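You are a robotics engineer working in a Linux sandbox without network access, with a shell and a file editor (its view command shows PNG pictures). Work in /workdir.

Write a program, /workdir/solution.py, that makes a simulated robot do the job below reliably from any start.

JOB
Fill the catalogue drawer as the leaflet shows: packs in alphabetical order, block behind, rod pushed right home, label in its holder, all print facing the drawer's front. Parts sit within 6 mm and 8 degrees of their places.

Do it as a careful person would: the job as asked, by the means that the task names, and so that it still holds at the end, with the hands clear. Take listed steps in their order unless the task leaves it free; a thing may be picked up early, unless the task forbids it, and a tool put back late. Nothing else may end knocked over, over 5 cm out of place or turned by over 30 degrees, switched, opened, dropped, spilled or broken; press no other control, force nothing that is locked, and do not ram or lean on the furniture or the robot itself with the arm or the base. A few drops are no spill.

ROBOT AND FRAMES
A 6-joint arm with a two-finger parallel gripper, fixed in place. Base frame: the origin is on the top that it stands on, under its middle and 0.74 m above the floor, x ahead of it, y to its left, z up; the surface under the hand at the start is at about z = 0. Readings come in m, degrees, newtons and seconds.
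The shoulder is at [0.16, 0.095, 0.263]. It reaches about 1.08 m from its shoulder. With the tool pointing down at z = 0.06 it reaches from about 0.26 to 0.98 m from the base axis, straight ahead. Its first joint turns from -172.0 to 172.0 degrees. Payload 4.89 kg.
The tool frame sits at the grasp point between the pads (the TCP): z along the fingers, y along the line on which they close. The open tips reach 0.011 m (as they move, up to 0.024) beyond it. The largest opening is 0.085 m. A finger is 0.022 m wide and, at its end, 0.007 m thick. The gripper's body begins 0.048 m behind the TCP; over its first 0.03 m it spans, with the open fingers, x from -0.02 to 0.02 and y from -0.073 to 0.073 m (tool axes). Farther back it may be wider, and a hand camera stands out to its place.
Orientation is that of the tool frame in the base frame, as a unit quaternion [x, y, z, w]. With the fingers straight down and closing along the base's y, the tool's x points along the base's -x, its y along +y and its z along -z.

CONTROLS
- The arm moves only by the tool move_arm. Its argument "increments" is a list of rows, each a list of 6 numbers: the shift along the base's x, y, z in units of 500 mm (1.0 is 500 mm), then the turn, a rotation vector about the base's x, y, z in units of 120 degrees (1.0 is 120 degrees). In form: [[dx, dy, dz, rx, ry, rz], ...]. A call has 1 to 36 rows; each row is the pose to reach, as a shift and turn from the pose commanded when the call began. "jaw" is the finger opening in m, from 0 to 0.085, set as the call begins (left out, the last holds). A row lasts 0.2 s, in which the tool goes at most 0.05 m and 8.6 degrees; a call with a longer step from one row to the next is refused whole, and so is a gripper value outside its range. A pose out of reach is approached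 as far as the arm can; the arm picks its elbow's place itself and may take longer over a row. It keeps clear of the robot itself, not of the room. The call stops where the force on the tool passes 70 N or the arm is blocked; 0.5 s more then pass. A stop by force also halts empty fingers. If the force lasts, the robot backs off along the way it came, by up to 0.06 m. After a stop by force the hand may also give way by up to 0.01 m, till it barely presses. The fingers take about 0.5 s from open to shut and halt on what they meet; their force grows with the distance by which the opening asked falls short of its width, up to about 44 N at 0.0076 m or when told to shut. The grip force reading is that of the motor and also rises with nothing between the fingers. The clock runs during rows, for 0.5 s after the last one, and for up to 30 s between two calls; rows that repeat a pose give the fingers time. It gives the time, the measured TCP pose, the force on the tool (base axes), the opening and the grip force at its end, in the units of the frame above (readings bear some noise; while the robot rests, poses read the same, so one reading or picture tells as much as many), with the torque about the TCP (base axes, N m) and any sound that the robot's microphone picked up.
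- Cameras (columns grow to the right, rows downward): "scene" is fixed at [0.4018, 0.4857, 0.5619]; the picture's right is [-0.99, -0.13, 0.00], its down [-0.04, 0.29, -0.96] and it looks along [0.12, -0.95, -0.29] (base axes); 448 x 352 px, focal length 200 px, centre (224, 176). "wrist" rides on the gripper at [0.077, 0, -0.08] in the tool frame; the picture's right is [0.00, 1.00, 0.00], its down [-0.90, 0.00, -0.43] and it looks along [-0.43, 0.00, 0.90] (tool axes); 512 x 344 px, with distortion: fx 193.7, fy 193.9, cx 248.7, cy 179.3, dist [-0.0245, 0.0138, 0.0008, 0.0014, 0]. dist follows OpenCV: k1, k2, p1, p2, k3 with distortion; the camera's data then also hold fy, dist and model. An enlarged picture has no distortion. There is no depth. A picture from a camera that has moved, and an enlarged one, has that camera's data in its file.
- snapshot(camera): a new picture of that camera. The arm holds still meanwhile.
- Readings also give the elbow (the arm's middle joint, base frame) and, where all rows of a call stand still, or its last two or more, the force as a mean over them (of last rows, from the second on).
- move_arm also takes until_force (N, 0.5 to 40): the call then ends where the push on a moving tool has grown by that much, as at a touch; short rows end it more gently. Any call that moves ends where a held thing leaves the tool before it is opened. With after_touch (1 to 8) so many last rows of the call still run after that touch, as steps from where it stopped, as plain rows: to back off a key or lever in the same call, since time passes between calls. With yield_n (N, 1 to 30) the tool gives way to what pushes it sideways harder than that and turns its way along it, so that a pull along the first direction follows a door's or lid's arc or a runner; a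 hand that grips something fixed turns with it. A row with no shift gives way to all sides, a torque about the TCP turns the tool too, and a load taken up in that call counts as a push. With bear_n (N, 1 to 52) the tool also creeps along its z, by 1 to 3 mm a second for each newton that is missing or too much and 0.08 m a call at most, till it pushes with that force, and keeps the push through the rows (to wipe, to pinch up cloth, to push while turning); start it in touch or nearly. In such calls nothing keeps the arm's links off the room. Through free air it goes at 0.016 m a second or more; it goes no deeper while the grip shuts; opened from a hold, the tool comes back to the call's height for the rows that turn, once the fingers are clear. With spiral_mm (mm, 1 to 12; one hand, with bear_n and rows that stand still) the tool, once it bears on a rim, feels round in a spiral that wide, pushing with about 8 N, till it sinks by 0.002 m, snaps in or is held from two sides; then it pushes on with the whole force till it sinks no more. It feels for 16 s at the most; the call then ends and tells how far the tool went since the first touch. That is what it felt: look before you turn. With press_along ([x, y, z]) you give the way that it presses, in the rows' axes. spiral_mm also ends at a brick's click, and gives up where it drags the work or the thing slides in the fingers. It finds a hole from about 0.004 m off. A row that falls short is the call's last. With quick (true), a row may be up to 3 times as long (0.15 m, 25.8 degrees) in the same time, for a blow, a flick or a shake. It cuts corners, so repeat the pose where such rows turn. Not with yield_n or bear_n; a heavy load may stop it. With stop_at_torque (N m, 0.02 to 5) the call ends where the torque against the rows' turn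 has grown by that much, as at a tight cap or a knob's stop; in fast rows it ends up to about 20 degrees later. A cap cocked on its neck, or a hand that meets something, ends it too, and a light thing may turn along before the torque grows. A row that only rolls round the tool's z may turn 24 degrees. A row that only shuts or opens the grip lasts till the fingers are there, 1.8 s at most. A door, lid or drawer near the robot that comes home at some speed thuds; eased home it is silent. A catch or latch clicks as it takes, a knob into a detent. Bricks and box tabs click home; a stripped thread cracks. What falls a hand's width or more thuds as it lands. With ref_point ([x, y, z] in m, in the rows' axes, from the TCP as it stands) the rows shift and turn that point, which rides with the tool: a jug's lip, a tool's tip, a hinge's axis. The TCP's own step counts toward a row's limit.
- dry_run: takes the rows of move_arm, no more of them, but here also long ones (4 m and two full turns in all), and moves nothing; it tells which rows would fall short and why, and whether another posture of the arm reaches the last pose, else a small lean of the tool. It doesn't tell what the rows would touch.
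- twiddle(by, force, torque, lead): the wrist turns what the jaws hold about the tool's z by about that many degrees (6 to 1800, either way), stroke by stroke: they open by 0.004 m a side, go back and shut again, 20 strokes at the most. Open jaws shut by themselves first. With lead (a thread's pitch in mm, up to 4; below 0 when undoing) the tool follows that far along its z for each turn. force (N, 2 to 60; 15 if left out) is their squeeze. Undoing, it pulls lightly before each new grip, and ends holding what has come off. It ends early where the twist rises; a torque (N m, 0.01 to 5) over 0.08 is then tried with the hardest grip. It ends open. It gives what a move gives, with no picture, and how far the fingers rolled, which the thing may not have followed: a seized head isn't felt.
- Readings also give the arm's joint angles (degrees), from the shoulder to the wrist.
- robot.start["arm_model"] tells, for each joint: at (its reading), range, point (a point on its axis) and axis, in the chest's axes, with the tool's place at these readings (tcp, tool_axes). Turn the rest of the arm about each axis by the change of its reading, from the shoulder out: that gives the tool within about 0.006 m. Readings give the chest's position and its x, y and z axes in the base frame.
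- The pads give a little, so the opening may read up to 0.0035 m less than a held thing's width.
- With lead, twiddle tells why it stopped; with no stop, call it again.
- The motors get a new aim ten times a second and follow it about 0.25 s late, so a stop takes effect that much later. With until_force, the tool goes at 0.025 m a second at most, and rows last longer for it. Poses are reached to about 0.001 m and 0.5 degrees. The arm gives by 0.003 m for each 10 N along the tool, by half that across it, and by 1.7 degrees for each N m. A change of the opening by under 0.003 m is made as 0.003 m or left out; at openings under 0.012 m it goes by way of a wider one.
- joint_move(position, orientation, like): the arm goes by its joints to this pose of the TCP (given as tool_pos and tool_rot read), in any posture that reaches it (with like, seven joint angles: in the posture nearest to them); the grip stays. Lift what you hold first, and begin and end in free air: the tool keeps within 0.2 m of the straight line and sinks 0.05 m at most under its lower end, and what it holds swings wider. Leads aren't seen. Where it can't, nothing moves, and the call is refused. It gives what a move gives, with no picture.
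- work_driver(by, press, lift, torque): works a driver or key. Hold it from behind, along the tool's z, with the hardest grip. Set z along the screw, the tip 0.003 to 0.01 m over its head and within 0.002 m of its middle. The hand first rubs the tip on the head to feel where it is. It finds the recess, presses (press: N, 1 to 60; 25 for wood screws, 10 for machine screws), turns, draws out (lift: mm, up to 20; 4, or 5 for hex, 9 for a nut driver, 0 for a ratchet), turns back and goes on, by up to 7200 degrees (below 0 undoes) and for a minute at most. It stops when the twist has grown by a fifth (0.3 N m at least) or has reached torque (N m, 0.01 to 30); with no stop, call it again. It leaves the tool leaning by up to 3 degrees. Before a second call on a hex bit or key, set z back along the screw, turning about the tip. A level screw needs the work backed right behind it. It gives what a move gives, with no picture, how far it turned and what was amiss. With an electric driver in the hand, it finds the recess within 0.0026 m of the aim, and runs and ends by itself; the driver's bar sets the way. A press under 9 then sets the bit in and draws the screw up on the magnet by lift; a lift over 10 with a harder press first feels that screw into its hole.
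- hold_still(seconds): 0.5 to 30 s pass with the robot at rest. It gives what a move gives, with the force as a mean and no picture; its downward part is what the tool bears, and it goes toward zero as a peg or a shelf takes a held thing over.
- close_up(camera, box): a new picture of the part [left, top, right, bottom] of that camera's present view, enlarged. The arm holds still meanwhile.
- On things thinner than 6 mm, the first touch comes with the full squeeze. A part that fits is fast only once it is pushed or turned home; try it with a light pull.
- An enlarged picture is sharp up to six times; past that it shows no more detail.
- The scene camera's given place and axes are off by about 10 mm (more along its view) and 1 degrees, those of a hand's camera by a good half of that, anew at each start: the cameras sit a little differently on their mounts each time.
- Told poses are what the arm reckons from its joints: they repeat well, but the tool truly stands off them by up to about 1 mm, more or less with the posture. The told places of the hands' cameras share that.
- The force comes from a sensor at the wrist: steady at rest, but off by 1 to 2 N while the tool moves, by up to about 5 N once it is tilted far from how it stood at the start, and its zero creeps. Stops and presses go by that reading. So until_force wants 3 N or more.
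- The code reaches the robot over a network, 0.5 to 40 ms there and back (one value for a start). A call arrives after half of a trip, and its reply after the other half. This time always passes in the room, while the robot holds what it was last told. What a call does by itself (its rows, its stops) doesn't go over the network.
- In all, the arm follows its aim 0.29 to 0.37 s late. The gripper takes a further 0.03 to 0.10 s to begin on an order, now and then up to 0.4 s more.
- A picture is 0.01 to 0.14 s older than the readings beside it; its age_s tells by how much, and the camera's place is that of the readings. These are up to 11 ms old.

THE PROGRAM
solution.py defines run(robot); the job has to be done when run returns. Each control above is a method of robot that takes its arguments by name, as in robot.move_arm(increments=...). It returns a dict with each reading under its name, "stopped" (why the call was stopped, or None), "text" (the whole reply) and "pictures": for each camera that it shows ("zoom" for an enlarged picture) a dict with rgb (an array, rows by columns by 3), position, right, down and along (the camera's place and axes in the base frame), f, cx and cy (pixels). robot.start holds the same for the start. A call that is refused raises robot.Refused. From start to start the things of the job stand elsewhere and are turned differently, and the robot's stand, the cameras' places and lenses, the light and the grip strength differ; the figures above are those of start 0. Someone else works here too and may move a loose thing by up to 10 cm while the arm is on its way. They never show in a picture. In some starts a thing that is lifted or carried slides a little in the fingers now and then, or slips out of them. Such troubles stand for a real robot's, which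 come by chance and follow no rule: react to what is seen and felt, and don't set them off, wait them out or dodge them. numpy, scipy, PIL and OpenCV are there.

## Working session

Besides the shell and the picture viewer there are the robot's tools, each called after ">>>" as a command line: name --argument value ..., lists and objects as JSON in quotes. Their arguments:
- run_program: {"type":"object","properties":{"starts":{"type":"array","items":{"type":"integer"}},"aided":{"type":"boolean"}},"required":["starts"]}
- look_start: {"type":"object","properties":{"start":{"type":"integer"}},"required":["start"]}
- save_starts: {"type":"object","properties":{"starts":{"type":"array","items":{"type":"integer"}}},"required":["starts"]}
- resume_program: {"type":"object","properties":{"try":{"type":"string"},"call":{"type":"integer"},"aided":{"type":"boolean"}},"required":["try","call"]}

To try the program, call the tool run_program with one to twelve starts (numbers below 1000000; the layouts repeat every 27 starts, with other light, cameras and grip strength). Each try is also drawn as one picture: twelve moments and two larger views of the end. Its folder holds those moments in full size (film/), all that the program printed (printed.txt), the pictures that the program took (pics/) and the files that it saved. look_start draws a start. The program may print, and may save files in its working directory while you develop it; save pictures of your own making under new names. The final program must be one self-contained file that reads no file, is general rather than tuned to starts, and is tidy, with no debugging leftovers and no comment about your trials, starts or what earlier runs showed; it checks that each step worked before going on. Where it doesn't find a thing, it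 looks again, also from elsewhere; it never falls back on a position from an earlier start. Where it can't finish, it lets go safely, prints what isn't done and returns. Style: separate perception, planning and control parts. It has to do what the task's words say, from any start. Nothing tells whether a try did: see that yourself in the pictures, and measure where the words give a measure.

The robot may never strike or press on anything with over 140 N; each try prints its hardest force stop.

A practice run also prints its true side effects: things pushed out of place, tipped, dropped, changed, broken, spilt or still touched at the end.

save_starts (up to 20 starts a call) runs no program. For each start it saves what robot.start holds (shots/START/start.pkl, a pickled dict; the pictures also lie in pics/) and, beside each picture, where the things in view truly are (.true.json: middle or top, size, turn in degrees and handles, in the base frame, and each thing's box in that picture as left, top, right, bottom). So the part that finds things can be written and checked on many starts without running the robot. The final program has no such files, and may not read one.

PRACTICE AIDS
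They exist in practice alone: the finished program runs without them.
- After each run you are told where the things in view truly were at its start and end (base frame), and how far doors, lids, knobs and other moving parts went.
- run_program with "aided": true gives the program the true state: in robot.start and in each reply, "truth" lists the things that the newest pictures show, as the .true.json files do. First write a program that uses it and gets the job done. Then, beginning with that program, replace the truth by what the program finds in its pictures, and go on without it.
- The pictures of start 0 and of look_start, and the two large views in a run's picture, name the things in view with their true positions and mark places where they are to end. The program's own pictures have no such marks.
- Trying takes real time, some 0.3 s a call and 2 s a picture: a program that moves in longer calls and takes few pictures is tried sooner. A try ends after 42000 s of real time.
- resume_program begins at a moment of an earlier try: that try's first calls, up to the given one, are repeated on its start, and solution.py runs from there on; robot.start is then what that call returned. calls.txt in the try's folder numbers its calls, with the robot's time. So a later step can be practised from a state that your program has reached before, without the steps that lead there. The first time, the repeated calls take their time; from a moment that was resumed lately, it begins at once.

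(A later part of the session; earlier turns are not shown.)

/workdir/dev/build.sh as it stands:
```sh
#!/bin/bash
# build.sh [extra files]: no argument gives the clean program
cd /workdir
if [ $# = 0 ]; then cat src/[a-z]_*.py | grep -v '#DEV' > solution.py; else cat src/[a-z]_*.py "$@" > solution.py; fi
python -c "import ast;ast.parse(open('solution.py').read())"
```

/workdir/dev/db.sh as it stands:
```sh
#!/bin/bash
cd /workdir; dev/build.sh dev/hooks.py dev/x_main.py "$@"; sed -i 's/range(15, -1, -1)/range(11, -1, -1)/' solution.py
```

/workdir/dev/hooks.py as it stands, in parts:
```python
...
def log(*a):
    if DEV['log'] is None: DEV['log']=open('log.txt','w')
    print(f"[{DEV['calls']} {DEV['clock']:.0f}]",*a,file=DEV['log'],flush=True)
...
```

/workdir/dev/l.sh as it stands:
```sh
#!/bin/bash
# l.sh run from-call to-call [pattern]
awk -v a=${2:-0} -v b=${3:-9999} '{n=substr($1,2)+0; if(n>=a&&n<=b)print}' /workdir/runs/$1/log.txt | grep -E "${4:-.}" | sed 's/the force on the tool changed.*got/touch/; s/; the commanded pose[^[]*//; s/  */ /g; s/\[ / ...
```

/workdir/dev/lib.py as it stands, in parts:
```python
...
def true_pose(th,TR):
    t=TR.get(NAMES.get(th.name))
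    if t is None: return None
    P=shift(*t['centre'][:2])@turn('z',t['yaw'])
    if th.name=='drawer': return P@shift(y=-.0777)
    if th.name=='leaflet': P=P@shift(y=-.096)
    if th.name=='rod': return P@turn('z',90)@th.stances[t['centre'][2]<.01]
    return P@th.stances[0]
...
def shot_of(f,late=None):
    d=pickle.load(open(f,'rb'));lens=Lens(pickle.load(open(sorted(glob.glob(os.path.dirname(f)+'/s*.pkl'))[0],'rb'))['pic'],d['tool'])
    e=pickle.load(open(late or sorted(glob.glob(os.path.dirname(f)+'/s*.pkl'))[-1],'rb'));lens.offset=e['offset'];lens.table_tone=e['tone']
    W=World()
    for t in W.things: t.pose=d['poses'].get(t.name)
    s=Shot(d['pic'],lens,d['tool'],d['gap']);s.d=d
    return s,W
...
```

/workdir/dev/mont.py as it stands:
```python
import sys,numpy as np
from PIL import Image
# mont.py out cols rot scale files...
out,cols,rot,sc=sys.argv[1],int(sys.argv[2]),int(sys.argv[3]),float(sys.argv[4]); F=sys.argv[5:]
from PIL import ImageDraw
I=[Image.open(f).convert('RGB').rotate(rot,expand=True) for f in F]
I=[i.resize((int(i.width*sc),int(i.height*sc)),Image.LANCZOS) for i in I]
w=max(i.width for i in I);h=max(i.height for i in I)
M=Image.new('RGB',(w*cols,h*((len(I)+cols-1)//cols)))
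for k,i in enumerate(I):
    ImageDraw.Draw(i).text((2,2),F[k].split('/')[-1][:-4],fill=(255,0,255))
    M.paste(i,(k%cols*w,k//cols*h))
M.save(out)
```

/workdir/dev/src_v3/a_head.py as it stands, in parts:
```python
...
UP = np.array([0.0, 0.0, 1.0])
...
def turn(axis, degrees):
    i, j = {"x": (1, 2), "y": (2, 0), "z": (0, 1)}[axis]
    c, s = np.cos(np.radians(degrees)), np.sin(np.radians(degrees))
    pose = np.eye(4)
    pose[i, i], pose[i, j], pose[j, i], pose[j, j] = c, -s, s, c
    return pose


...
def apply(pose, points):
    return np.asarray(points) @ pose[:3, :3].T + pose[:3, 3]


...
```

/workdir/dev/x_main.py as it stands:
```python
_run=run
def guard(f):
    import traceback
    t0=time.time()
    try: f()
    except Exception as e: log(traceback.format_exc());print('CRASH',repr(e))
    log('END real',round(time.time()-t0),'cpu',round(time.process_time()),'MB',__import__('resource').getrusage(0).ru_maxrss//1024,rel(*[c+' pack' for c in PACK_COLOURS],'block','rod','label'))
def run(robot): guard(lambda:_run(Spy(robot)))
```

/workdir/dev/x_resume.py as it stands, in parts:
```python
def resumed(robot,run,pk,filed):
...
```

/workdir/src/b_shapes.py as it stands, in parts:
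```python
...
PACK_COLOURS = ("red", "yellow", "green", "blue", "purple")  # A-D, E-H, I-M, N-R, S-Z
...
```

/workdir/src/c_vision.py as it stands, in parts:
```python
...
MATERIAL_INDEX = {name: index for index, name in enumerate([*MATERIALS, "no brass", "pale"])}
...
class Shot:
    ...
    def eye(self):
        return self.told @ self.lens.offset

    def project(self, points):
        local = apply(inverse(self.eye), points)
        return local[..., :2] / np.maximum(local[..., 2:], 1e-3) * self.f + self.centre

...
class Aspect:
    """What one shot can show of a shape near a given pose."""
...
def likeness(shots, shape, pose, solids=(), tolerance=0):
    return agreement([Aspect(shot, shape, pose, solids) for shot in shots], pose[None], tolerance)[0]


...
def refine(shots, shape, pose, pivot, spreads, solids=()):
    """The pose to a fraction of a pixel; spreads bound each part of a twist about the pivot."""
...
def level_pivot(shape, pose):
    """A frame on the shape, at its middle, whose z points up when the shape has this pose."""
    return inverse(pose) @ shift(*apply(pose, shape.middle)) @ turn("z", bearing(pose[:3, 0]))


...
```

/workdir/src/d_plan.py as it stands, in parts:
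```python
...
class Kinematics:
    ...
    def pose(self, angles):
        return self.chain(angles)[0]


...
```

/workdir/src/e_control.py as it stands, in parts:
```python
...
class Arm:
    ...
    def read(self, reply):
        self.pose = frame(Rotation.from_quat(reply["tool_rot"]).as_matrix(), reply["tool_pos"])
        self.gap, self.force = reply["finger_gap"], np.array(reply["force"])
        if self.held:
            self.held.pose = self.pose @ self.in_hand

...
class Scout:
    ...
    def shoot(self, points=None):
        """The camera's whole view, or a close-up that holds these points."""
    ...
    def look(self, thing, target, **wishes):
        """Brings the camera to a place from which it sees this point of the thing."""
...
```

```bash
cd /workdir && cat dev/rb.sh dev/x_resume.py; ls runs/066_start189/s0[0-4]*.pkl | tr '\n' ' '; cat > /tmp/x.py <<'E'
def run(robot):
    J=resumed(robot,'066_start189',38,0)
    L=J.world.leaflet
    for i,(x,y) in enumerate(((0.157,0.045),(0,0.15))):
        p=apply(L.pose,(x,y,0))
        J.scout.look(L,p,wanted=L.pose[:3,2]+0.5*UP,distance=0.3+0.1*i)
        r=0.045 if i==0 else 0.2
        s=J.scout.shoot(apply(L.pose,[(x+a*r,y+b*r*.75,0) for a in(-1,1) for b in(-1,1)]))
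E
dev/rb.sh
```

```text
#!/bin/bash
/workdir/dev/build.sh dev/hooks.py dev/x_main.py dev/x_resume.py "$@" /tmp/x.py
def resumed(robot,run,pk,filed):
    import glob
    robot=Spy(robot);k=int(run.split('start')[1])
    d=pickle.load(open(f'/workdir/runs/{run}/s{pk:03d}.pkl','rb'))
    first=next(x for x in (pickle.load(open(f,'rb')) for f in sorted(glob.glob(f'/workdir/runs/*_start{k}/s00[2-9].pkl'))) if x['pic'].get('dist') is not None)
    robot.start={**pickle.load(open(f'/workdir/shots/{k%27}/start.pkl','rb')),**robot.start,'pictures':{'wrist':first['pic']}}
    J=Job(robot);J.scout.lens.mounts=[inverse(first['tool'])@Lens.told_pose(first['pic'])];J.scout.lens.offset=d['offset'];J.scout.lens.table_tone=d['tone'];W=J.world
    for t in W.things: t.pose=d['poses'][t.name]
    W.filed=[*W.packs,W.block,W.rod,W.label][:filed]
    e=next(x for x in (pickle.load(open(f,'rb')) for f in sorted(glob.glob(f'/workdir/runs/*_start{k}/s03*.pkl'))[::-1]))
    W.table=ConvexHull([apply(e['poses'][t.name],t.shape.middle)[:2] for t in W.things if e['poses'][t.name] is not None]).equations
    return J
def carry_on(J,n,m=99):
    all_=J.steps();J.steps=lambda:all_[n:m];guard(J.run)
runs/066_start189/s004.pkl runs/066_start189/s007.pkl runs/066_start189/s010.pkl runs/066_start189/s013.pkl runs/066_start189/s016.pkl runs/066_start189/s019.pkl runs/066_start189/s022.pkl runs/066_start189/s023.pkl runs/066_start189/s026.pkl runs/066_start189/s029.pkl runs/066_start189/s032.pkl runs/066_start189/s035.pkl runs/066_start189/s039.pkl runs/066_start189/s042.pkl runs/066_start189/s045.pkl runs/066_start189/s048.pkl 
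```

>>> resume_program --try "066_start189" --call 38 --aided true

```text
start 189: the program crashed; ended at 62 s after 0 calls; force stops 0; side effects: none; picture: runs/067_start189/film.png
truly, at the start (base frame, m): oak catalogue drawer middle [0.544, -0.336, 0.048], turned -92.0 degrees; red card pack middle [0.288, -0.414, 0.046], turned -53.0 degrees; yellow card pack middle [0.765, -0.104, 0.046], turned 139.0 degrees; green card pack middle [0.744, -0.415, 0.046], turned -21.0 degrees; blue card pack middle [0.766, -0.223, 0.046], turned 147.0 degrees; purple card pack middle [0.955, -0.332, 0.046], turned -156.0 degrees; follower block middle [0.779, -0.309, 0.048], turned 177.0 degrees; brass card rod middle [0.254, -0.103, 0.02], turned -85.0 degrees; drawer label middle [0.151, -0.313, 0.022], turned -149.0 degrees; catalogue leaflet middle [0.567, -0.581, 0.133], turned 176.0 degrees
truly, at the end (base frame, m): oak catalogue drawer middle [0.544, -0.336, 0.048], turned -92.0 degrees; red card pack middle [0.288, -0.414, 0.046], turned -53.0 degrees; yellow card pack middle [0.765, -0.104, 0.046], turned 139.0 degrees; green card pack middle [0.744, -0.415, 0.046], turned -21.0 degrees; blue card pack middle [0.766, -0.223, 0.046], turned 147.0 degrees; purple card pack middle [0.955, -0.332, 0.046], turned -156.0 degrees; follower block middle [0.779, -0.309, 0.048], turned 177.0 degrees; brass card rod middle [0.254, -0.103, 0.02], turned -85.0 degrees; drawer label middle [0.151, -0.313, 0.022], turned -149.0 degrees; catalogue leaflet middle [0.567, -0.581, 0.133], turned 176.0 degrees
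Traceback (most recent call last):
  File "solution.py", line 2439, in run
    J=resumed(robot,'066_start189',38,0)
  File "solution.py", line 2427, in resumed
    d=pickle.load(open(f'/workdir/runs/{run}/s{pk:03d}.pkl','rb'))
                  ~~~~^^^^^^^^^^^^^^^^^^^^^^^^^^^^^^^^^^^^^^^^^^^
FileNotFoundError: [Errno 2] No such file or directory: '/workdir/runs/066_start189/s038.pkl'
```

```bash
cd /workdir && sed -i "s/,38,0/,39,0/" /tmp/x.py && dev/rb.sh
```

```text
(no output)
```

>>> resume_program --try "066_start189" --call 38 --aided true

```text
start 189: the program ran to its end; ended at 69 s after 6 calls; force stops 0; side effects: none; picture: runs/068_start189/film.png
truly, at the start (base frame, m): oak catalogue drawer middle [0.544, -0.336, 0.048], turned -92.0 degrees; red card pack middle [0.288, -0.414, 0.046], turned -53.0 degrees; yellow card pack middle [0.765, -0.104, 0.046], turned 139.0 degrees; green card pack middle [0.744, -0.415, 0.046], turned -21.0 degrees; blue card pack middle [0.766, -0.223, 0.046], turned 147.0 degrees; purple card pack middle [0.955, -0.332, 0.046], turned -156.0 degrees; follower block middle [0.779, -0.309, 0.048], turned 177.0 degrees; brass card rod middle [0.254, -0.103, 0.02], turned -85.0 degrees; drawer label middle [0.151, -0.313, 0.022], turned -149.0 degrees; catalogue leaflet middle [0.567, -0.581, 0.133], turned 176.0 degrees
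truly, at the end (base frame, m): oak catalogue drawer middle [0.544, -0.336, 0.048], turned -92.0 degrees; red card pack middle [0.288, -0.414, 0.046], turned -53.0 degrees; yellow card pack middle [0.765, -0.104, 0.046], turned 139.0 degrees; green card pack middle [0.744, -0.415, 0.046], turned -21.0 degrees; blue card pack middle [0.766, -0.223, 0.046], turned 147.0 degrees; purple card pack middle [0.955, -0.332, 0.046], turned -156.0 degrees; follower block middle [0.779, -0.309, 0.048], turned 177.0 degrees; brass card rod middle [0.254, -0.103, 0.02], turned -85.0 degrees; drawer label middle [0.151, -0.313, 0.022], turned -149.0 degrees; catalogue leaflet middle [0.567, -0.581, 0.133], turned 176.0 degrees
```

```bash
cd /workdir && ls runs/068*/pics; python dev/mont.py pics/m.png 2 0 1.5 runs/068*/pics/*zoom.png
```

```text
051_zoom.json
051_zoom.png
055_zoom.json
055_zoom.png
```

View /workdir/pics/m.png

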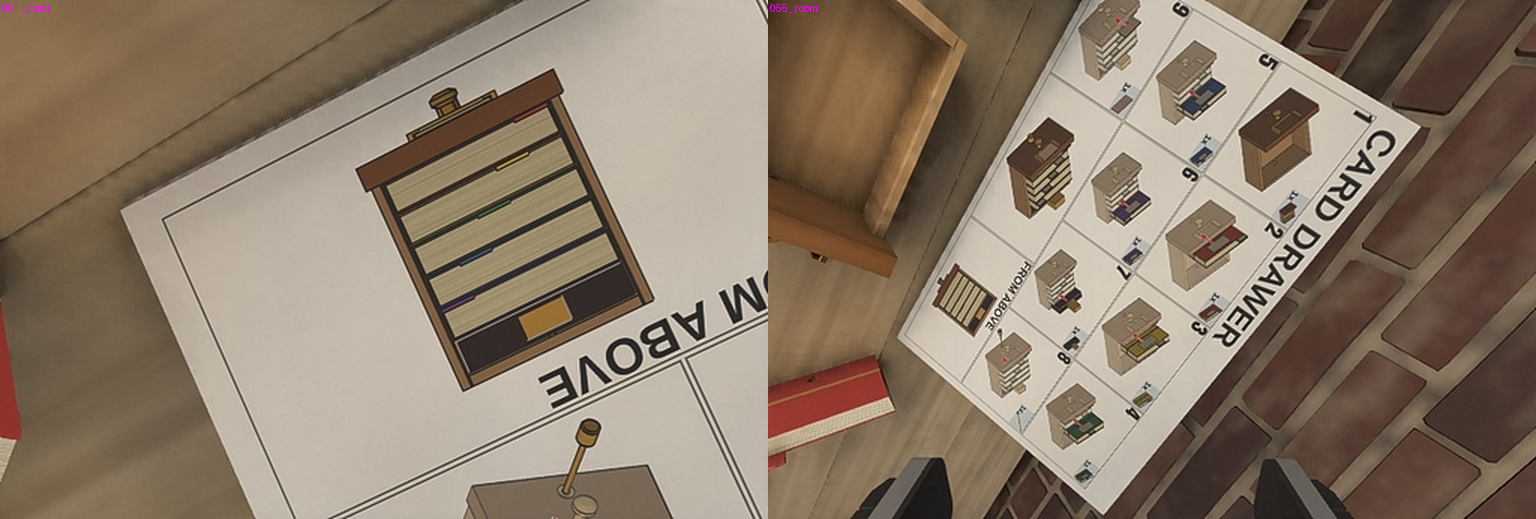

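```bash
cd /workdir && cat > /tmp/t2.py <<'E'
exec(open('/workdir/dev/lib.py').read())
s,W=shot_of(sorted(glob.glob('/workdir/runs/068_start189/s*.pkl'))[0])
xs=np.arange(.11,.2,.0001);ys=np.arange(.1,0,-.0001)
G=np.dstack([*np.meshgrid(xs,ys),np.zeros((len(ys),len(xs)))])
im=cv2.remap(np.asarray(s.d['pic']['rgb'],'f4'),np.float32(s.project(apply(W.leaflet.pose,G))),None,cv2.INTER_CUBIC)
cv2.imwrite('/workdir/pics/m.png',cv2.resize(im[...,::-1].clip(0,255).astype('u1'),None,fx=.7,fy=.7))
g=im.mean(2)
for c in (300,580):
    p=g[:,c-15:c+15].mean(1);d=np.gradient(cv2.GaussianBlur(p[:,None],(0,0),2).ravel())
    print([(i,int(d[i])) for i in range(1,len(d)-1) if abs(d[i])>1.5 and abs(d[i])>=abs(d[i-1]) and abs(d[i])>abs(d[i+1])])
E
python /tmp/t2.py
```

```text
[(3, -19), (9, 22), (16, -22), (23, 21), (29, -2), (157, 2), (163, -26), (169, 10), (174, -1), (184, 1), (190, -9), (199, -3), (275, -1), (281, 15), (287, -16), (294, 19), (301, -2), (309, -1), (317, 2), (344, 2), (353, 2), (359, -17), (365, 5), (370, -6), (382, 17), (395, -1), (400, 2), (444, 2), (452, -17), (469, 18), (476, -2), (509, 1), (532, 2), (538, -18), (547, 3), (556, 16), (562, -4), (567, 1), (572, -1), (579, 1), (618, 2), (625, -16), (633, -2), (643, 17), (649, -1), (680, -3), (686, 2), (692, -1), (705, 2), (712, -17), (725, 5), (781, -5), (788, 25), (794, -3), (889, 2), (895, -18), (901, 17), (908, -2), (964, 2), (971, -14)]
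[(3, -20), (10, 22), (18, -21), (24, 21), (30, -2), (890, 2), (896, -18), (903, 18), (909, -2), (972, -10), (982, -5)]
```

View /workdir/pics/m.png

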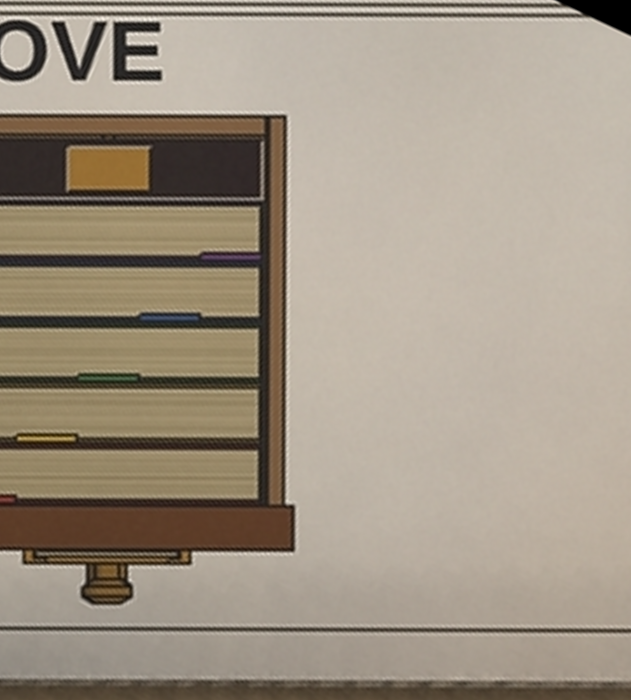

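```bash
cd /workdir && cat > dev/ends.py <<'E'
import glob,re,sys,numpy as np
np.set_printoptions(precision=1,suppress=True,linewidth=200)
T=np.array([[0,30.8+24.8*i,52+2*(i==5)] for i in range(6)]+[[0,78.7,17],[0,-1.85,81]])
E=[];N=[]
for f in sorted(sum((glob.glob(f'/workdir/runs/{a}*/log.txt') for a in sys.argv[1:]),[])):
    l=[x for x in open(f) if 'END' in x]
    if not l: continue
    R=[[float(v) for v in m.split()] for m in re.findall(r'R\[([^\]]*)\]',l[0])]
    if len(R)==8: E.append(np.linalg.norm(np.array(R)-T,axis=1));N.append(f.split('/')[-2])
E=np.array(E);ok=E.max(1)<20
print(len(E),ok.sum());print(np.sort(E[ok],axis=0)[-6:]);print([N[i] for i in np.argsort(-E.max(1)*ok)[:4]])
E
python dev/ends.py 04 05 06
```

```text
74 53
[[ 3.2  2.4  2.3  2.3  3.1  2.5  1.1  1.4]
 [ 3.4  2.7  2.3  2.6  3.1  2.6  1.1  1.6]
 [ 3.5  2.7  2.4  2.6  3.3  2.6  1.2  1.7]
 [ 3.6  2.9  2.4  2.9  3.5  2.8  1.3  1.9]
 [ 3.7  3.2  2.4  3.3  3.7  3.   1.4  2.1]
 [ 3.9  3.3  2.8  4.1  3.8  3.2  1.4 18.1]]
['048_start120', '064_start160', '066_start189', '057_start155']
```

```bash
cd /workdir && dev/db.sh && sed -i 's/; grep END \$d\/log.txt.*; done/; done; python dev\/ends.py $1 | tail -8 | sed -n "1p;7,8p"/' dev/o.sh && cat dev/o.sh
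```

```text
#!/bin/bash
# o.sh NNN: overview of a batch
cd /workdir; for d in runs/$1_*; do r=$(basename $d); echo "== $r"; dev/l.sh $r 0 9999 'SETBACK|CHAOS|Error|askew|DRAG|SHORT' | cut -c1-100 | uniq -f2 -c | sed 's/^ *1 //' | head -${2:-14}; done; python dev/ends.py $1 | tail -8 | sed -n "1p;7,8p"
```

>>> run_program --starts '[194,195,196,197,198,199,200,201]' --aided true

```text
start 194: the program ran to its end; ended at 2720 s after 993 calls; force stops 0; side effects: none; picture: runs/069_start194/film.png
truly, at the start (base frame, m): oak catalogue drawer middle [0.33, 0.431, 0.048], turned 92.0 degrees; red card pack middle [0.268, 0.101, 0.046], turned -82.0 degrees; yellow card pack middle [0.23, 0.744, 0.046], turned 92.0 degrees; green card pack middle [0.4, 0.654, 0.046], turned -101.0 degrees; blue card pack middle [0.22, 0.558, 0.046], turned 165.0 degrees; purple card pack middle [0.281, 0.826, 0.046], turned 90.0 degrees; follower block middle [0.323, 0.611, 0.048], turned -83.0 degrees; brass card rod middle [0.154, 0.182, 0.02], turned -38.0 degrees; drawer label middle [0.476, 0.1, 0.022], turned -72.0 degrees; catalogue leaflet middle [0.59, 0.491, 0.133], turned -103.0 degrees; rod rest middle [0.154, 0.181, 0.012], turned -128.0 degrees; slotted label stand middle [0.476, 0.1, 0.007], turned -72.0 degrees
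truly, at the end (base frame, m): oak catalogue drawer middle [0.329, 0.432, 0.048], turned 91.0 degrees; red card pack middle [0.375, 0.434, 0.052], turned 91.0 degrees; yellow card pack middle [0.351, 0.433, 0.052], turned 91.0 degrees; green card pack middle [0.327, 0.433, 0.052], turned 91.0 degrees; blue card pack middle [0.303, 0.432, 0.052], turned 91.0 degrees; purple card pack middle [0.279, 0.432, 0.052], turned 91.0 degrees; follower block middle [0.255, 0.431, 0.054], turned 91.0 degrees; brass card rod middle [0.328, 0.432, 0.016], turned 90.0 degrees; drawer label middle [0.408, 0.433, 0.081], turned 91.0 degrees; catalogue leaflet middle [0.65, 0.483, 0.133], turned -88.0 degrees; slotted label stand middle [0.475, 0.099, 0.007], turned -72.0 degrees
The drawer is filled.

start 195: the program ran to its end; ended at 1299 s after 593 calls; force stops 0; side effects: none; picture: runs/069_start195/film.png
truly, at the start (base frame, m): oak catalogue drawer middle [0.51, -0.313, 0.048], turned -146.0 degrees; red card pack middle [0.283, -0.324, 0.046], turned -162.0 degrees; yellow card pack middle [0.86, -0.16, 0.046], turned 155.0 degrees; green card pack middle [0.737, -0.392, 0.046], turned -157.0 degrees; blue card pack middle [0.648, -0.09, 0.046], turned 3.0 degrees; purple card pack middle [0.923, -0.285, 0.046], turned -165.0 degrees; follower block middle [0.724, -0.306, 0.048], turned 166.0 degrees; brass card rod middle [0.215, -0.225, 0.02], turned -74.0 degrees; drawer label middle [0.176, -0.326, 0.022], turned 173.0 degrees; rod rest middle [0.215, -0.226, 0.012], turned -164.0 degrees
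truly, at the end (base frame, m): oak catalogue drawer middle [0.515, -0.322, 0.048], turned -145.0 degrees; red card pack middle [0.489, -0.283, 0.052], turned -145.0 degrees; yellow card pack middle [0.502, -0.305, 0.052], turned -145.0 degrees; green card pack middle [0.517, -0.324, 0.052], turned -145.0 degrees; blue card pack middle [0.531, -0.344, 0.052], turned -145.0 degrees; purple card pack middle [0.544, -0.364, 0.052], turned -145.0 degrees; follower block middle [0.558, -0.383, 0.054], turned 35.0 degrees; slotted label stand middle [0.176, -0.326, 0.007], turned 173.0 degrees; rod rest middle [0.215, -0.226, 0.012], turned -164.0 degrees
Gave up because the arm finds no free way. Not done: fitting the label, putting the drawer back, the last check.

start 196: the program ran to its end; ended at 592 s after 339 calls; force stops 0; side effects: none; picture: runs/069_start196/film.png
truly, at the start (base frame, m): oak catalogue drawer middle [0.349, 0.441, 0.048], turned 69.0 degrees; red card pack middle [0.366, 0.258, 0.046], turned -158.0 degrees; yellow card pack middle [0.176, 0.914, 0.046], turned 127.0 degrees; green card pack middle [0.409, 0.701, 0.046], turned -55.0 degrees; blue card pack middle [0.163, 0.617, 0.046], turned 92.0 degrees; purple card pack middle [0.317, 0.876, 0.046], turned -118.0 degrees; follower block middle [0.23, 0.698, 0.048], turned 81.0 degrees; brass card rod middle [0.239, 0.171, 0.02], turned -9.0 degrees; drawer label middle [0.463, 0.189, 0.022], turned -82.0 degrees; rod rest middle [0.239, 0.171, 0.012], turned -99.0 degrees; slotted label stand middle [0.463, 0.189, 0.007], turned -82.0 degrees; catalogue leaflet middle [0.609, 0.466, 0.133], turned -90.0 degrees
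truly, at the end (base frame, m): oak catalogue drawer middle [0.349, 0.442, 0.048], turned 68.0 degrees; red card pack middle [0.391, 0.426, 0.052], turned 68.0 degrees; yellow card pack middle [0.369, 0.435, 0.052], turned 68.0 degrees; green card pack middle [0.346, 0.442, 0.052], turned 68.0 degrees; blue card pack middle [0.324, 0.451, 0.052], turned 68.0 degrees; purple card pack middle [0.298, 0.464, 0.052], turned 68.0 degrees; follower block middle [0.276, 0.471, 0.054], turned -112.0 degrees; brass card rod middle [0.348, 0.442, 0.017], turned 68.0 degrees; drawer label middle [0.424, 0.412, 0.081], turned 68.0 degrees; catalogue leaflet middle [0.609, 0.466, 0.133], turned -90.0 degrees; slotted label stand middle [0.463, 0.189, 0.007], turned -82.0 degrees; rod rest middle [0.239, 0.171, 0.012], turned -99.0 degrees
The drawer is filled.

start 197: the program ran to its end; ended at 712 s after 407 calls; force stops 0; side effects: none; picture: runs/069_start197/film.png
truly, at the start (base frame, m): oak catalogue drawer middle [0.57, -0.305, 0.048], turned -153.0 degrees; red card pack middle [0.261, -0.335, 0.046], turned -85.0 degrees; yellow card pack middle [0.801, -0.155, 0.046], turned 170.0 degrees; green card pack middle [0.776, -0.409, 0.046], turned -5.0 degrees; blue card pack middle [0.727, -0.097, 0.046], turned -177.0 degrees; purple card pack middle [0.924, -0.263, 0.046], turned 88.0 degrees; follower block middle [0.809, -0.294, 0.048], turned 145.0 degrees; brass card rod middle [0.208, -0.181, 0.02], turned -120.0 degrees; drawer label middle [0.142, -0.287, 0.022], turned 166.0 degrees; catalogue leaflet middle [0.541, -0.594, 0.133], turned -179.0 degrees
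truly, at the end (base frame, m): oak catalogue drawer middle [0.571, -0.308, 0.048], turned -153.0 degrees; red card pack middle [0.552, -0.266, 0.052], turned -153.0 degrees; yellow card pack middle [0.561, -0.288, 0.052], turned -153.0 degrees; green card pack middle [0.573, -0.309, 0.052], turned -153.0 degrees; blue card pack middle [0.582, -0.333, 0.052], turned -153.0 degrees; purple card pack middle [0.596, -0.357, 0.052], turned -154.0 degrees; follower block middle [0.606, -0.379, 0.054], turned -154.0 degrees; brass card rod middle [0.572, -0.309, 0.017], turned -153.0 degrees; drawer label middle [0.536, -0.237, 0.081], turned -153.0 degrees; rod rest middle [0.207, -0.181, 0.012], turned 150.0 degrees; catalogue leaflet middle [0.541, -0.594, 0.133], turned -179.0 degrees
The drawer is filled.

start 198: the program ran to its end; ended at 607 s after 348 calls; force stops 0; side effects: none; picture: runs/069_start198/film.png
truly, at the start (base frame, m): oak catalogue drawer middle [0.516, -0.233, 0.048], turned -94.0 degrees; red card pack middle [0.392, -0.372, 0.046], turned -167.0 degrees; yellow card pack middle [0.892, -0.16, 0.046], turned -167.0 degrees; green card pack middle [0.815, -0.431, 0.046], turned 157.0 degrees; blue card pack middle [0.745, -0.172, 0.046], turned 37.0 degrees; purple card pack middle [0.91, -0.27, 0.046], turned 156.0 degrees; follower block middle [0.704, -0.32, 0.048], turned 153.0 degrees; brass card rod middle [0.26, -0.29, 0.02], turned -71.0 degrees; drawer label middle [0.279, -0.455, 0.022], turned -175.0 degrees; rod rest middle [0.259, -0.29, 0.012], turned -161.0 degrees; slotted label stand middle [0.279, -0.455, 0.007], turned -175.0 degrees
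truly, at the end (base frame, m): oak catalogue drawer middle [0.52, -0.233, 0.048], turned -94.0 degrees; red card pack middle [0.475, -0.229, 0.052], turned -94.0 degrees; yellow card pack middle [0.499, -0.232, 0.052], turned -94.0 degrees; green card pack middle [0.523, -0.234, 0.052], turned -94.0 degrees; blue card pack middle [0.547, -0.235, 0.052], turned -94.0 degrees; purple card pack middle [0.574, -0.237, 0.052], turned -94.0 degrees; follower block middle [0.598, -0.237, 0.054], turned 86.0 degrees; brass card rod middle [0.521, -0.233, 0.017], turned -93.0 degrees; drawer label middle [0.441, -0.228, 0.081], turned -94.0 degrees; rod rest middle [0.259, -0.29, 0.012], turned -161.0 degrees; slotted label stand middle [0.279, -0.455, 0.007], turned -175.0 degrees
The drawer is filled.

start 199: the program ran to its end; ended at 7000 s after 2326 calls; force stops 0; side effects: none; picture: runs/069_start199/film.png
truly, at the start (base frame, m): oak catalogue drawer middle [0.218, 0.546, 0.048], turned 54.0 degrees; red card pack middle [0.363, 0.322, 0.046], turned -34.0 degrees; yellow card pack middle [0.056, 0.863, 0.046], turned -71.0 degrees; green card pack middle [0.343, 0.743, 0.046], turned -57.0 degrees; blue card pack middle [0.045, 0.695, 0.046], turned -82.0 degrees; purple card pack middle [0.207, 0.952, 0.046], turned 156.0 degrees; follower block middle [0.149, 0.782, 0.048], turned -115.0 degrees; brass card rod middle [0.135, 0.22, 0.02], turned 7.0 degrees; drawer label middle [0.394, 0.226, 0.022], turned -110.0 degrees; catalogue leaflet middle [0.518, 0.605, 0.133], turned -88.0 degrees; slotted label stand middle [0.394, 0.226, 0.007], turned -110.0 degrees
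truly, at the end (base frame, m): oak catalogue drawer middle [0.218, 0.545, 0.048], turned 54.0 degrees; red card pack middle [0.256, 0.518, 0.052], turned 54.0 degrees; yellow card pack middle [0.237, 0.533, 0.052], turned 54.0 degrees; green card pack middle [0.215, 0.547, 0.052], turned 54.0 degrees; blue card pack middle [0.045, 0.695, 0.046], turned -82.0 degrees; purple card pack middle [0.195, 0.561, 0.052], turned 54.0 degrees; follower block middle [0.149, 0.782, 0.048], turned -115.0 degrees; brass card rod middle [0.135, 0.22, 0.02], turned 7.0 degrees; drawer label middle [0.394, 0.226, 0.022], turned -110.0 degrees
Gave up because the purple pack is not to be found. Not done: filing the purple pack, filing the block, starting the rod, threading the rod, pushing the rod home, closing up the packs, fitting the label, putting the drawer back, the last check.

start 200: the program ran to its end; ended at 620 s after 369 calls; force stops 0; side effects: none; picture: runs/069_start200/film.png
truly, at the start (base frame, m): oak catalogue drawer middle [0.25, 0.454, 0.048], turned -15.0 degrees; red card pack middle [0.323, 0.242, 0.046], turned 81.0 degrees; yellow card pack middle [0.107, 0.777, 0.046], turned -86.0 degrees; green card pack middle [0.451, 0.697, 0.046], turned -98.0 degrees; blue card pack middle [0.188, 0.721, 0.046], turned -71.0 degrees; purple card pack middle [0.353, 0.869, 0.046], turned 93.0 degrees; follower block middle [0.352, 0.719, 0.048], turned -85.0 degrees; brass card rod middle [0.247, 0.148, 0.02], turned 2.0 degrees; drawer label middle [0.341, 0.056, 0.022], turned -119.0 degrees
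truly, at the end (base frame, m): oak catalogue drawer middle [0.25, 0.452, 0.048], turned -14.0 degrees; red card pack middle [0.238, 0.408, 0.052], turned -14.0 degrees; yellow card pack middle [0.245, 0.431, 0.052], turned -14.0 degrees; green card pack middle [0.252, 0.454, 0.052], turned -14.0 degrees; blue card pack middle [0.257, 0.479, 0.052], turned -14.0 degrees; purple card pack middle [0.262, 0.504, 0.052], turned -14.0 degrees; follower block middle [0.269, 0.527, 0.054], turned 166.0 degrees; brass card rod middle [0.25, 0.453, 0.017], turned -14.0 degrees; drawer label middle [0.23, 0.375, 0.081], turned -14.0 degrees; rod rest middle [0.246, 0.148, 0.012], turned -88.0 degrees; slotted label stand middle [0.341, 0.056, 0.007], turned -119.0 degrees; catalogue leaflet middle [0.611, 0.544, 0.133], turned -94.0 degrees
The drawer is filled.

start 201: the program ran to its end; ended at 795 s after 464 calls; force stops 0; side effects: none; picture: runs/069_start201/film.png
truly, at the start (base frame, m): oak catalogue drawer middle [0.445, 0.037, 0.048], turned -102.0 degrees; red card pack middle [0.329, -0.151, 0.046], turned -108.0 degrees; yellow card pack middle [0.549, 0.373, 0.046], turned -165.0 degrees; green card pack middle [0.728, 0.065, 0.046], turned -112.0 degrees; blue card pack middle [0.576, 0.285, 0.046], turned -126.0 degrees; purple card pack middle [0.752, 0.291, 0.046], turned 142.0 degrees; follower block middle [0.643, 0.178, 0.048], turned -42.0 degrees; brass card rod middle [0.199, -0.13, 0.005], turned -36.0 degrees; catalogue leaflet middle [0.78, -0.112, 0.133], turned -137.0 degrees
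truly, at the end (base frame, m): oak catalogue drawer middle [0.445, 0.035, 0.048], turned -103.0 degrees; red card pack middle [0.399, 0.044, 0.052], turned -103.0 degrees; yellow card pack middle [0.423, 0.04, 0.052], turned -103.0 degrees; green card pack middle [0.446, 0.034, 0.052], turned -103.0 degrees; blue card pack middle [0.469, 0.028, 0.052], turned -103.0 degrees; purple card pack middle [0.499, 0.023, 0.052], turned -103.0 degrees; follower block middle [0.523, 0.018, 0.054], turned -103.0 degrees; brass card rod middle [0.446, 0.034, 0.017], turned -103.0 degrees; drawer label middle [0.367, 0.052, 0.081], turned -103.0 degrees; rod rest middle [0.163, -0.092, 0.012], turned -135.0 degrees
The drawer is filled.
```

```bash
cd /workdir && dev/o.sh 069
```

```text
== 069_start194
      4 [22 16] SETBACK the arm finds no free way
[146 246] SETBACK the green pack slipped out of the fingers
[174 274] askew at [370. 660. 110.]
[183 316] askew at [360. 640. 100.]
      4 [201 363] SETBACK the arm finds no free way
[211 410] askew at [360. 650. 100.]
[220 452] askew at [370. 660. 120.]
[229 495] askew at [360. 670. 120.]
      4 [250 542] SETBACK the arm finds no free way
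[260 589] askew at [360. 660. 100.]
[269 632] askew at [360. 630. 110.]
[278 675] askew at [370. 670. 120.]
[278 675] SETBACK the green pack is not to be found
[299 730] askew at [360. 660. 100.]
== 069_start195
[359 663] SETBACK the label does not sit in its holder
[386 696] askew at [330. 130. 120.]
[401 742] askew at [590. 80. 120.]
[410 784] askew at [510. -370. 100.]
[419 823] askew at [400. 120. 120.]
[458 899] askew at [240. 130. 120.]
[473 948] askew at [370. 90. 120.]
[482 983] askew at [500. -370. 120.]
[491 1025] askew at [520. -340. 120.]
[500 1067] askew at [330. 130. 120.]
[548 1152] askew at [500. -370. 120.]
[557 1193] askew at [520. -340. 120.]
[566 1234] askew at [560. -320. 120.]
[566 1234] SETBACK the label is not to be found
== 069_start196
== 069_start197
[129 208] SETBACK the green pack slipped out of the fingers
== 069_start198
== 069_start199
[140 252] SETBACK the green pack slipped out of the fingers
      2 [248 427] askew at [70. 650. 120.]
[275 519] askew at [60. 640. 120.]
[284 560] askew at [190. 580. 120.]
[293 601] askew at [170. 550. 120.]
[327 677] askew at [60. 640. 120.]
[343 736] askew at [190. 570. 120.]
[352 778] askew at [200. 610. 120.]
[361 821] askew at [180. -150. 90.]
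[403 903] askew at [160. 550. 120.]
[412 945] askew at [200. 590. 120.]
[421 988] askew at [200. -140. 120.]
[421 988] SETBACK the purple pack is not to be found
[443 1043] askew at [180. -90. 120.]
== 069_start200
== 069_start201
[134 213] SETBACK the green pack slipped out of the fingers
      2 [251 400] SETBACK the rod cannot be reached
8 6
 [2.3 1.3 1.7 2.9 3.5 3.1 1.  1.3]]
['069_start196', '069_start194', '069_start201', '069_start197']
```

```bash
cd /workdir; dev/l.sh 069_start199 36 62; echo ...; dev/l.sh 069_start199 130 250 | cut -c1-170 | head -60
```

```text
[39 58] calibration [-0.49 5.13 5.73 -0. -0.7 -0.34] [0.16 0.29 0.32 0.17]
[39 58] STEP take_stock cpu 16
[42 61] accept red pack [0.61 0.47] [362.77 322.3 46.03] -34.4 T[363. 322. 46.] y-34.0 t0
[45 66] accept yellow pack [0.64 0.57] [56.03 862.76 45.99] -70.6 T[56. 863. 46.] y-71.0 t0
[48 69] accept green pack [0.71 0.63] [343.35 742.81 45.98] -56.7 T[343. 743. 46.] y-57.0 t0
[51 72] accept blue pack [0.58 0.57] [206.4 952.37 46.03] -23.6 T[45. 695. 46.] y-82.0 t0
[55 84] REJECT purple pack [0. 0.] [108.08 -164.58 46. ] 92.3 T[207. 952. 46.] y156.0 t0
[58 88] REJECT purple pack [0. 0.] [127.56 -185.85 46. ] 76.0 T[207. 952. 46.] y156.0 t0
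[61 91] REJECT purple pack [0.16 0.16 0.12] [176.3 -159.31 46. ] -1.0 T[207. 952. 46.] y156.0 t0
...
[130 233] measure yellow pack 0.7 [0.31 -0.13 0.01 -0. -0. -0. ] R[0.9 56.1 52. ] y0.0 t0
[130 233] STEP (2,) cpu 38
[133 237] accept green pack [0.7 0.59] [342.93 743.43 45.98] -56.8 T[343. 743. 46.] y-57.0 t0
[136 245] gripped green pack 0.0236 [-0.3 -0.9 0.8] [0.14 0.02 0.04 0.11 -0.05 0.05]
[140 252] STOP row 13: the held thing left the tool[0.2, 0.2, 0.3] [0.2167, 0.6259, 0.2138] 0.0
[140 252] SETBACK the green pack slipped out of the fingers
[144 256] accept block [0.76] [149.19 781.8 47.83] -115.0 T[149. 782. 48.] y-115.0 t0
[150 263] accept green pack [0.67 0.67 0.55] [331.43 663.38 62.53] 125.2 [-1. 0. -0.] T[331. 664. 63.] y-147.0 t90
[159 275] accept3 green pack [0.65 0.55 0.53] [331.13 663.38 62.32] -151.9 [-1. -0. -0.] T[331. 664. 63.] y-147.0 t90
[162 279] accept green pack [0.66 0.49 0.49] [331.28 663.24 62.54] 113.0 [-1. 0. -0.] T[331. 664. 63.] y-147.0 t90
[165 287] gripped green pack 0.0236 [-0.5 -0.8 1.1] [-0.28 0.25 -0.13 -0.08 0.14 0.22]
[166 288] SETDOWN green pack [0.33 0.72 0. ] [0. 0. 1.]
[171 299] hand green pack 0.46 [-3.1 0.39 -6.75 -0.03 5.66 0.47] gap 0.0236 [363.45 635.24 159.26] nom [364.33 634.07 166.24] T[364. 634. 161.] y110.0 t5
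[179 321] accept green pack [0.71 0.6 ] [332.34 722.41 46.01] 109.8 T[333. 722. 46.] y110.0 t0
[188 330] accept3 green pack [0.73 0.61] [332.59 721.98 45.55] 109.8 T[333. 722. 46.] y110.0 t0
[191 334] accept green pack [0.67 0.55] [332.8 722.32 46.01] 109.8 T[333. 722. 46.] y110.0 t0
[194 342] gripped green pack 0.0236 [-0.4 0.4 0.2] [-0.19 0.57 -0.03 0.09 -0.06 -0.12]
[199 349] accept drawer [0.58] [217.92 545.05 48.21] 54.5 T[218. 545. 48.] y54.0 t0
[200 349] hand green pack 0.66 [-0.71 -0.23 -1.21 -0.03 0.41 -0.25] gap 0.0236 [185.71 567.6 167.4 ] nom [185.57 568.17 168.55] T[185. 568. 169.] y55.0 t12
[201 357] lowered [0. 0.] False 0.0
[209 369] accept drawer [0.59] [218.1 545.29 48.21] 54.5 T[218. 545. 48.] y54.0 t0
[210 369] measure green pack 0.67 [-0.26 0.2 -0.02 -0. 0. -0.02] R[-0.1 81.3 52. ] y0.0 t0
[210 369] STEP (3,) cpu 49
[213 373] accept blue pack [0.32 0.31] [206.96 951.7 46.01] 156.5 T[45. 695. 46.] y-82.0 t0
[216 374] accept blue pack [0.31 0.3 ] [206.81 951.77 46. ] 156.5 T[45. 695. 46.] y-82.0 t0
[219 383] gripped blue pack 0.0236 [-0.7 -0.9 1.9] [-0.26 0.1 -0.14 0.07 0.25 -0.1 ]
[224 391] accept drawer [0.59] [217.9 545.13 48.38] 54.6 T[218. 545. 48.] y54.0 t0
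[225 391] hand blue pack 0.6 [1.1 0.58 -1.2 0.61 -0.15 0.21] gap 0.0236 [165.81 583.37 168.02] nom [165.11 582.67 169.22] T[45. 695. 46.] y-82.0 t0
[226 398] lowered [0. 0.] False -0.2
[234 411] accept drawer [0.59] [217.99 545.4 48.39] 54.5 T[218. 545. 48.] y54.0 t0
[235 411] measure blue pack 0.56 [-0.07 0.26 -0. 0. -0. -0.11] R[19.7 305.8 46. ] y-136.0 t0
[235 411] STEP (4,) cpu 51
[239 416] accept purple pack [0.53 0.53 0.52] [44.63 695.74 46.01] -81.7 T[195. 561. 52.] y54.0 t0
[248 427] REJECT3 purple pack [0.43 0.39] [44.75 695.24 45.64] -81.8 T[195. 561. 52.] y54.0 t0
[248 427] askew at [70. 650. 120.]
[248 427] REJECT3 purple pack [0.2 0.19 0.19] [39.15 694.58 59.06] -75.9 [0.31 -0.31 0.9 ] T[195. 561. 52.] y54.0 t0
```

```bash
cd /workdir && dev/l.sh 069_start195 325 385 | cut -c1-170 | head -50; dev/l.sh 069_start195 566 999 | cut -c1-170 | uniq -f2 | head -20
```

```text
[328 580] STOP row 9: touch [-0.4, 1.8, 0.9] [0.4649, -0.2568, 0.1421] 0.002
[328 580] side [-3.16 0. 0. ] [-0.69 -1.71 0.9 ]
[329 583] STOP row 14: touch [1.0, 1.1, 4.0] [0.4701, -0.2522, 0.1397] 0.002
[329 583] inserted [-2.72 0.71 15.39 -0.05 2.45 -0.03] [-1.45 -0.35 4. ]
[330 588] inserted [-2.65 -0.03 15.66 -0.03 1.72 0.08] [-0.71 -1.22 4. ]
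[331 592] inserted [-2.24 -0.17 15.56 -0.14 1.75 0.08] [-1.02 -1.49 3.9 ]
[334 602] STOP row 28: touch [0.3, 1.1, 1.1] [0.4763, -0.2635, 0.1422] 0.002
[334 602] stood 0.29791830525012497
[338 611] STOP row 8: touch [-1.9, 1.6, 1.2] [0.466, -0.257, 0.1415] 0.002
[338 611] side [-4.01 0. 0. ] [0.66 -2.4 1.19]
[339 612] STOP row 3: touch [-0.9, 4.1, 1.1] [0.4668, -0.2566, 0.1419] 0.002
[339 612] inserted [-3.98 1.25 18.08 -0.07 10.51 -0.1 ] [-1.58 -3.89 1.09]
[340 617] inserted [-3.31 1.88 12.6 0.01 9.99 -0.03] [-1.41 -1.7 1.3 ]
[341 621] inserted [-3.39 2.19 11.68 0.08 9.85 -0.03] [0.78 -1.52 3.8 ]
[344 631] STOP row 27: touch [0.0, 0.6, 2.0] [0.4755, -0.2608, 0.1423] 0.002
[344 631] stood 0.10254668325736238
[348 640] STOP row 10: touch [0.2, 0.0, 1.5] [0.4653, -0.2561, 0.1428] 0.002
[348 640] side [-3.96 0. 0. ] [-0.17 0.11 1.5 ]
[349 643] STOP row 14: touch [0.7, 1.6, 0.7] [0.4693, -0.2512, 0.1398] 0.002
[349 643] inserted [-2.8 0.77 15.1 0.13 2.63 -0.03] [-1.48 -0.92 0.7 ]
[350 648] inserted [-2.39 0.22 11.96 -0.4 1.71 0.08] [-1.15 -2.74 1.99]
[351 653] inserted [-2.24 1.11 6.76 -0.21 1.54 -0.03] [-0.51 -0.74 0.8 ]
[358 663] accept drawer [0.54] [515.82 -320.75 48.79] -145.1 T[515. -322. 48.] y-145.0 t0
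[359 663] measure label 0.06 [-0.04 -0. -6.84 0. 0.31 0. ] R[-25.2 -3.6 29. ] y90.0 t90
[359 663] SETBACK the label does not sit in its holder
[362 665] REJECT label [] [481.99 -261.44 95.34] -144.9 T[489. -241. 29.] y-55.0 t90
[368 673] REJECT label [0.1 0.1 0.09] [180.32 -335.66 16. ] 175.2 T[489. -241. 29.] y-55.0 t90
[371 679] REJECT label [0.11 0.1 0.09] [171.42 -310.86 22. ] -6.4 T[489. -241. 29.] y-55.0 t90
[374 683] REJECT label [0.27 0.26 0.25] [401.07 111.67 16. ] 0.2 [-0. 0. -1.] T[489. -241. 29.] y-55.0 t90
[377 686] accept label [0.39 0.33 0.31] [386.58 128.49 1. ] -179.8 [0. 1. -0.] T[489. -241. 29.] y-55.0 t90
[566 1234] askew at [560. -320. 120.]
[566 1234] REJECT3 label [0.42 0.39] [540.41 -341.69 109.45] 79.3 [0.94 0.24 -0.23] T[489. -241. 29.] y-55.0 t90
[566 1234] SETBACK the label is not to be found
[572 1272] REJECT label [0.13 0.1 0.1 ] [172.2 -322.59 1. ] -6.5 [0. 1. -0.] T[489. -241. 29.] y-55.0 t90
[575 1276] REJECT label [0.13 0.1 ] [170. -320.51 22. ] -6.4 T[489. -241. 29.] y-55.0 t90
[578 1280] REJECT label [0.11 0.09 0.06] [14.99 -198.78 16. ] 0.1 [0. -0. -1.] T[489. -241. 29.] y-55.0 t90
[581 1283] REJECT label [0.12 0.06 0.06] [175.71 -266.13 16. ] 16.2 T[489. -241. 29.] y-55.0 t90
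[584 1285] accept label [0.48 0.46 0.23] [-34.56 -190.34 1. ] 0.1 [-0. 1. -0.] T[489. -241. 29.] y-55.0 t90
[593 1299] REJECT3 label [] [-31.14 -178.17 11.41] 8.9 [0.01 0.96 0.27] T[489. -241. 29.] y-55.0 t90
[593 1299] askew at [-40. -250. 110.]
[593 1299] accept3 label [0.75 0.69 0.64] [-61.09 -251.44 106.38] 113.2 [-0.89 -0.25 -0.39] T[489. -241. 29.] y-55.0 t90
[593 1299] SETBACK the arm finds no free way
[593 1299] STEP withdraw cpu 728
[593 1299] END real 1728 cpu 728 MB 528 R[-1.1 30.8 52. ] y0.0 t0 R[0.9 56.3 52. ] y0.0 t0 R[-0.5 80.5 52. ] y0.0 t0 R[-0.5 104.9 52. ] y0.0 t0 R[0.3 128.7 52. ] y0.0 t0 
```

```bash
cd /workdir && python dev/mont.py pics/m.png 3 0 0.45 runs/069_start199/v051* runs/069_start199/v213* runs/069_start199/v239* runs/069_start199/v235* runs/069_start199/v248_purple_pack_no0* runs/069_start199/v042*; cat > /tmp/t1.py <<'E'
exec(open('/workdir/dev/lib.py').read())
for n,name in ((51,'purple'),(213,'purple'),(239,'blue')):
    s,W=shot_of(f'/workdir/runs/069_start199/s{n:03d}.pkl')
    TR={t['name']:t for t in s.d['truth']}
    th=W.packs[PACK_COLOURS.index(name)]
    P=true_pose(th,TR);sh=th.shape
    P=refine([s],sh,P,level_pivot(sh,P),[0.003, 0.003, 0.0008 * sh.radius, 0.0005, 0.0005, 0.03],())
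    a=Aspect(s,sh,P,());px=np.int32(s.project(apply(P,a.spots))+.5);m=a.materials==MATERIAL_INDEX[name]
    print(n,name,s.lens.table_tone,m.sum(),len(m),np.median((s.tone[px[:,1],px[:,0]]-s.lens.table_tone)[m],0),[np.array([likeness([s],p.shape,P@h) for h in (np.eye(4),turn('z',180))]) for p in W.packs])
E
python /tmp/t1.py
```

```text
51 purple [ 4.59  0.15 -0.28] 4 22 [-0.11  0.25  0.75] [array([0.55, 0.54]), array([0.57, 0.56]), array([0.56, 0.55]), array([0.55, 0.56]), array([0.7 , 0.58])]
213 purple [ 4.59  0.15 -0.28] 28 49 [-0.1   0.18  0.6 ] [array([0.32, 0.3 ]), array([0.32, 0.31]), array([0.3, 0.3]), array([0.33, 0.31]), array([0.6 , 0.44])]
239 blue [ 4.59  0.15 -0.28] 4 22 [-0.46 -0.49  0.63] [array([0.52, 0.52]), array([0.51, 0.54]), array([0.53, 0.54]), array([0.67, 0.54]), array([0.51, 0.53])]
```

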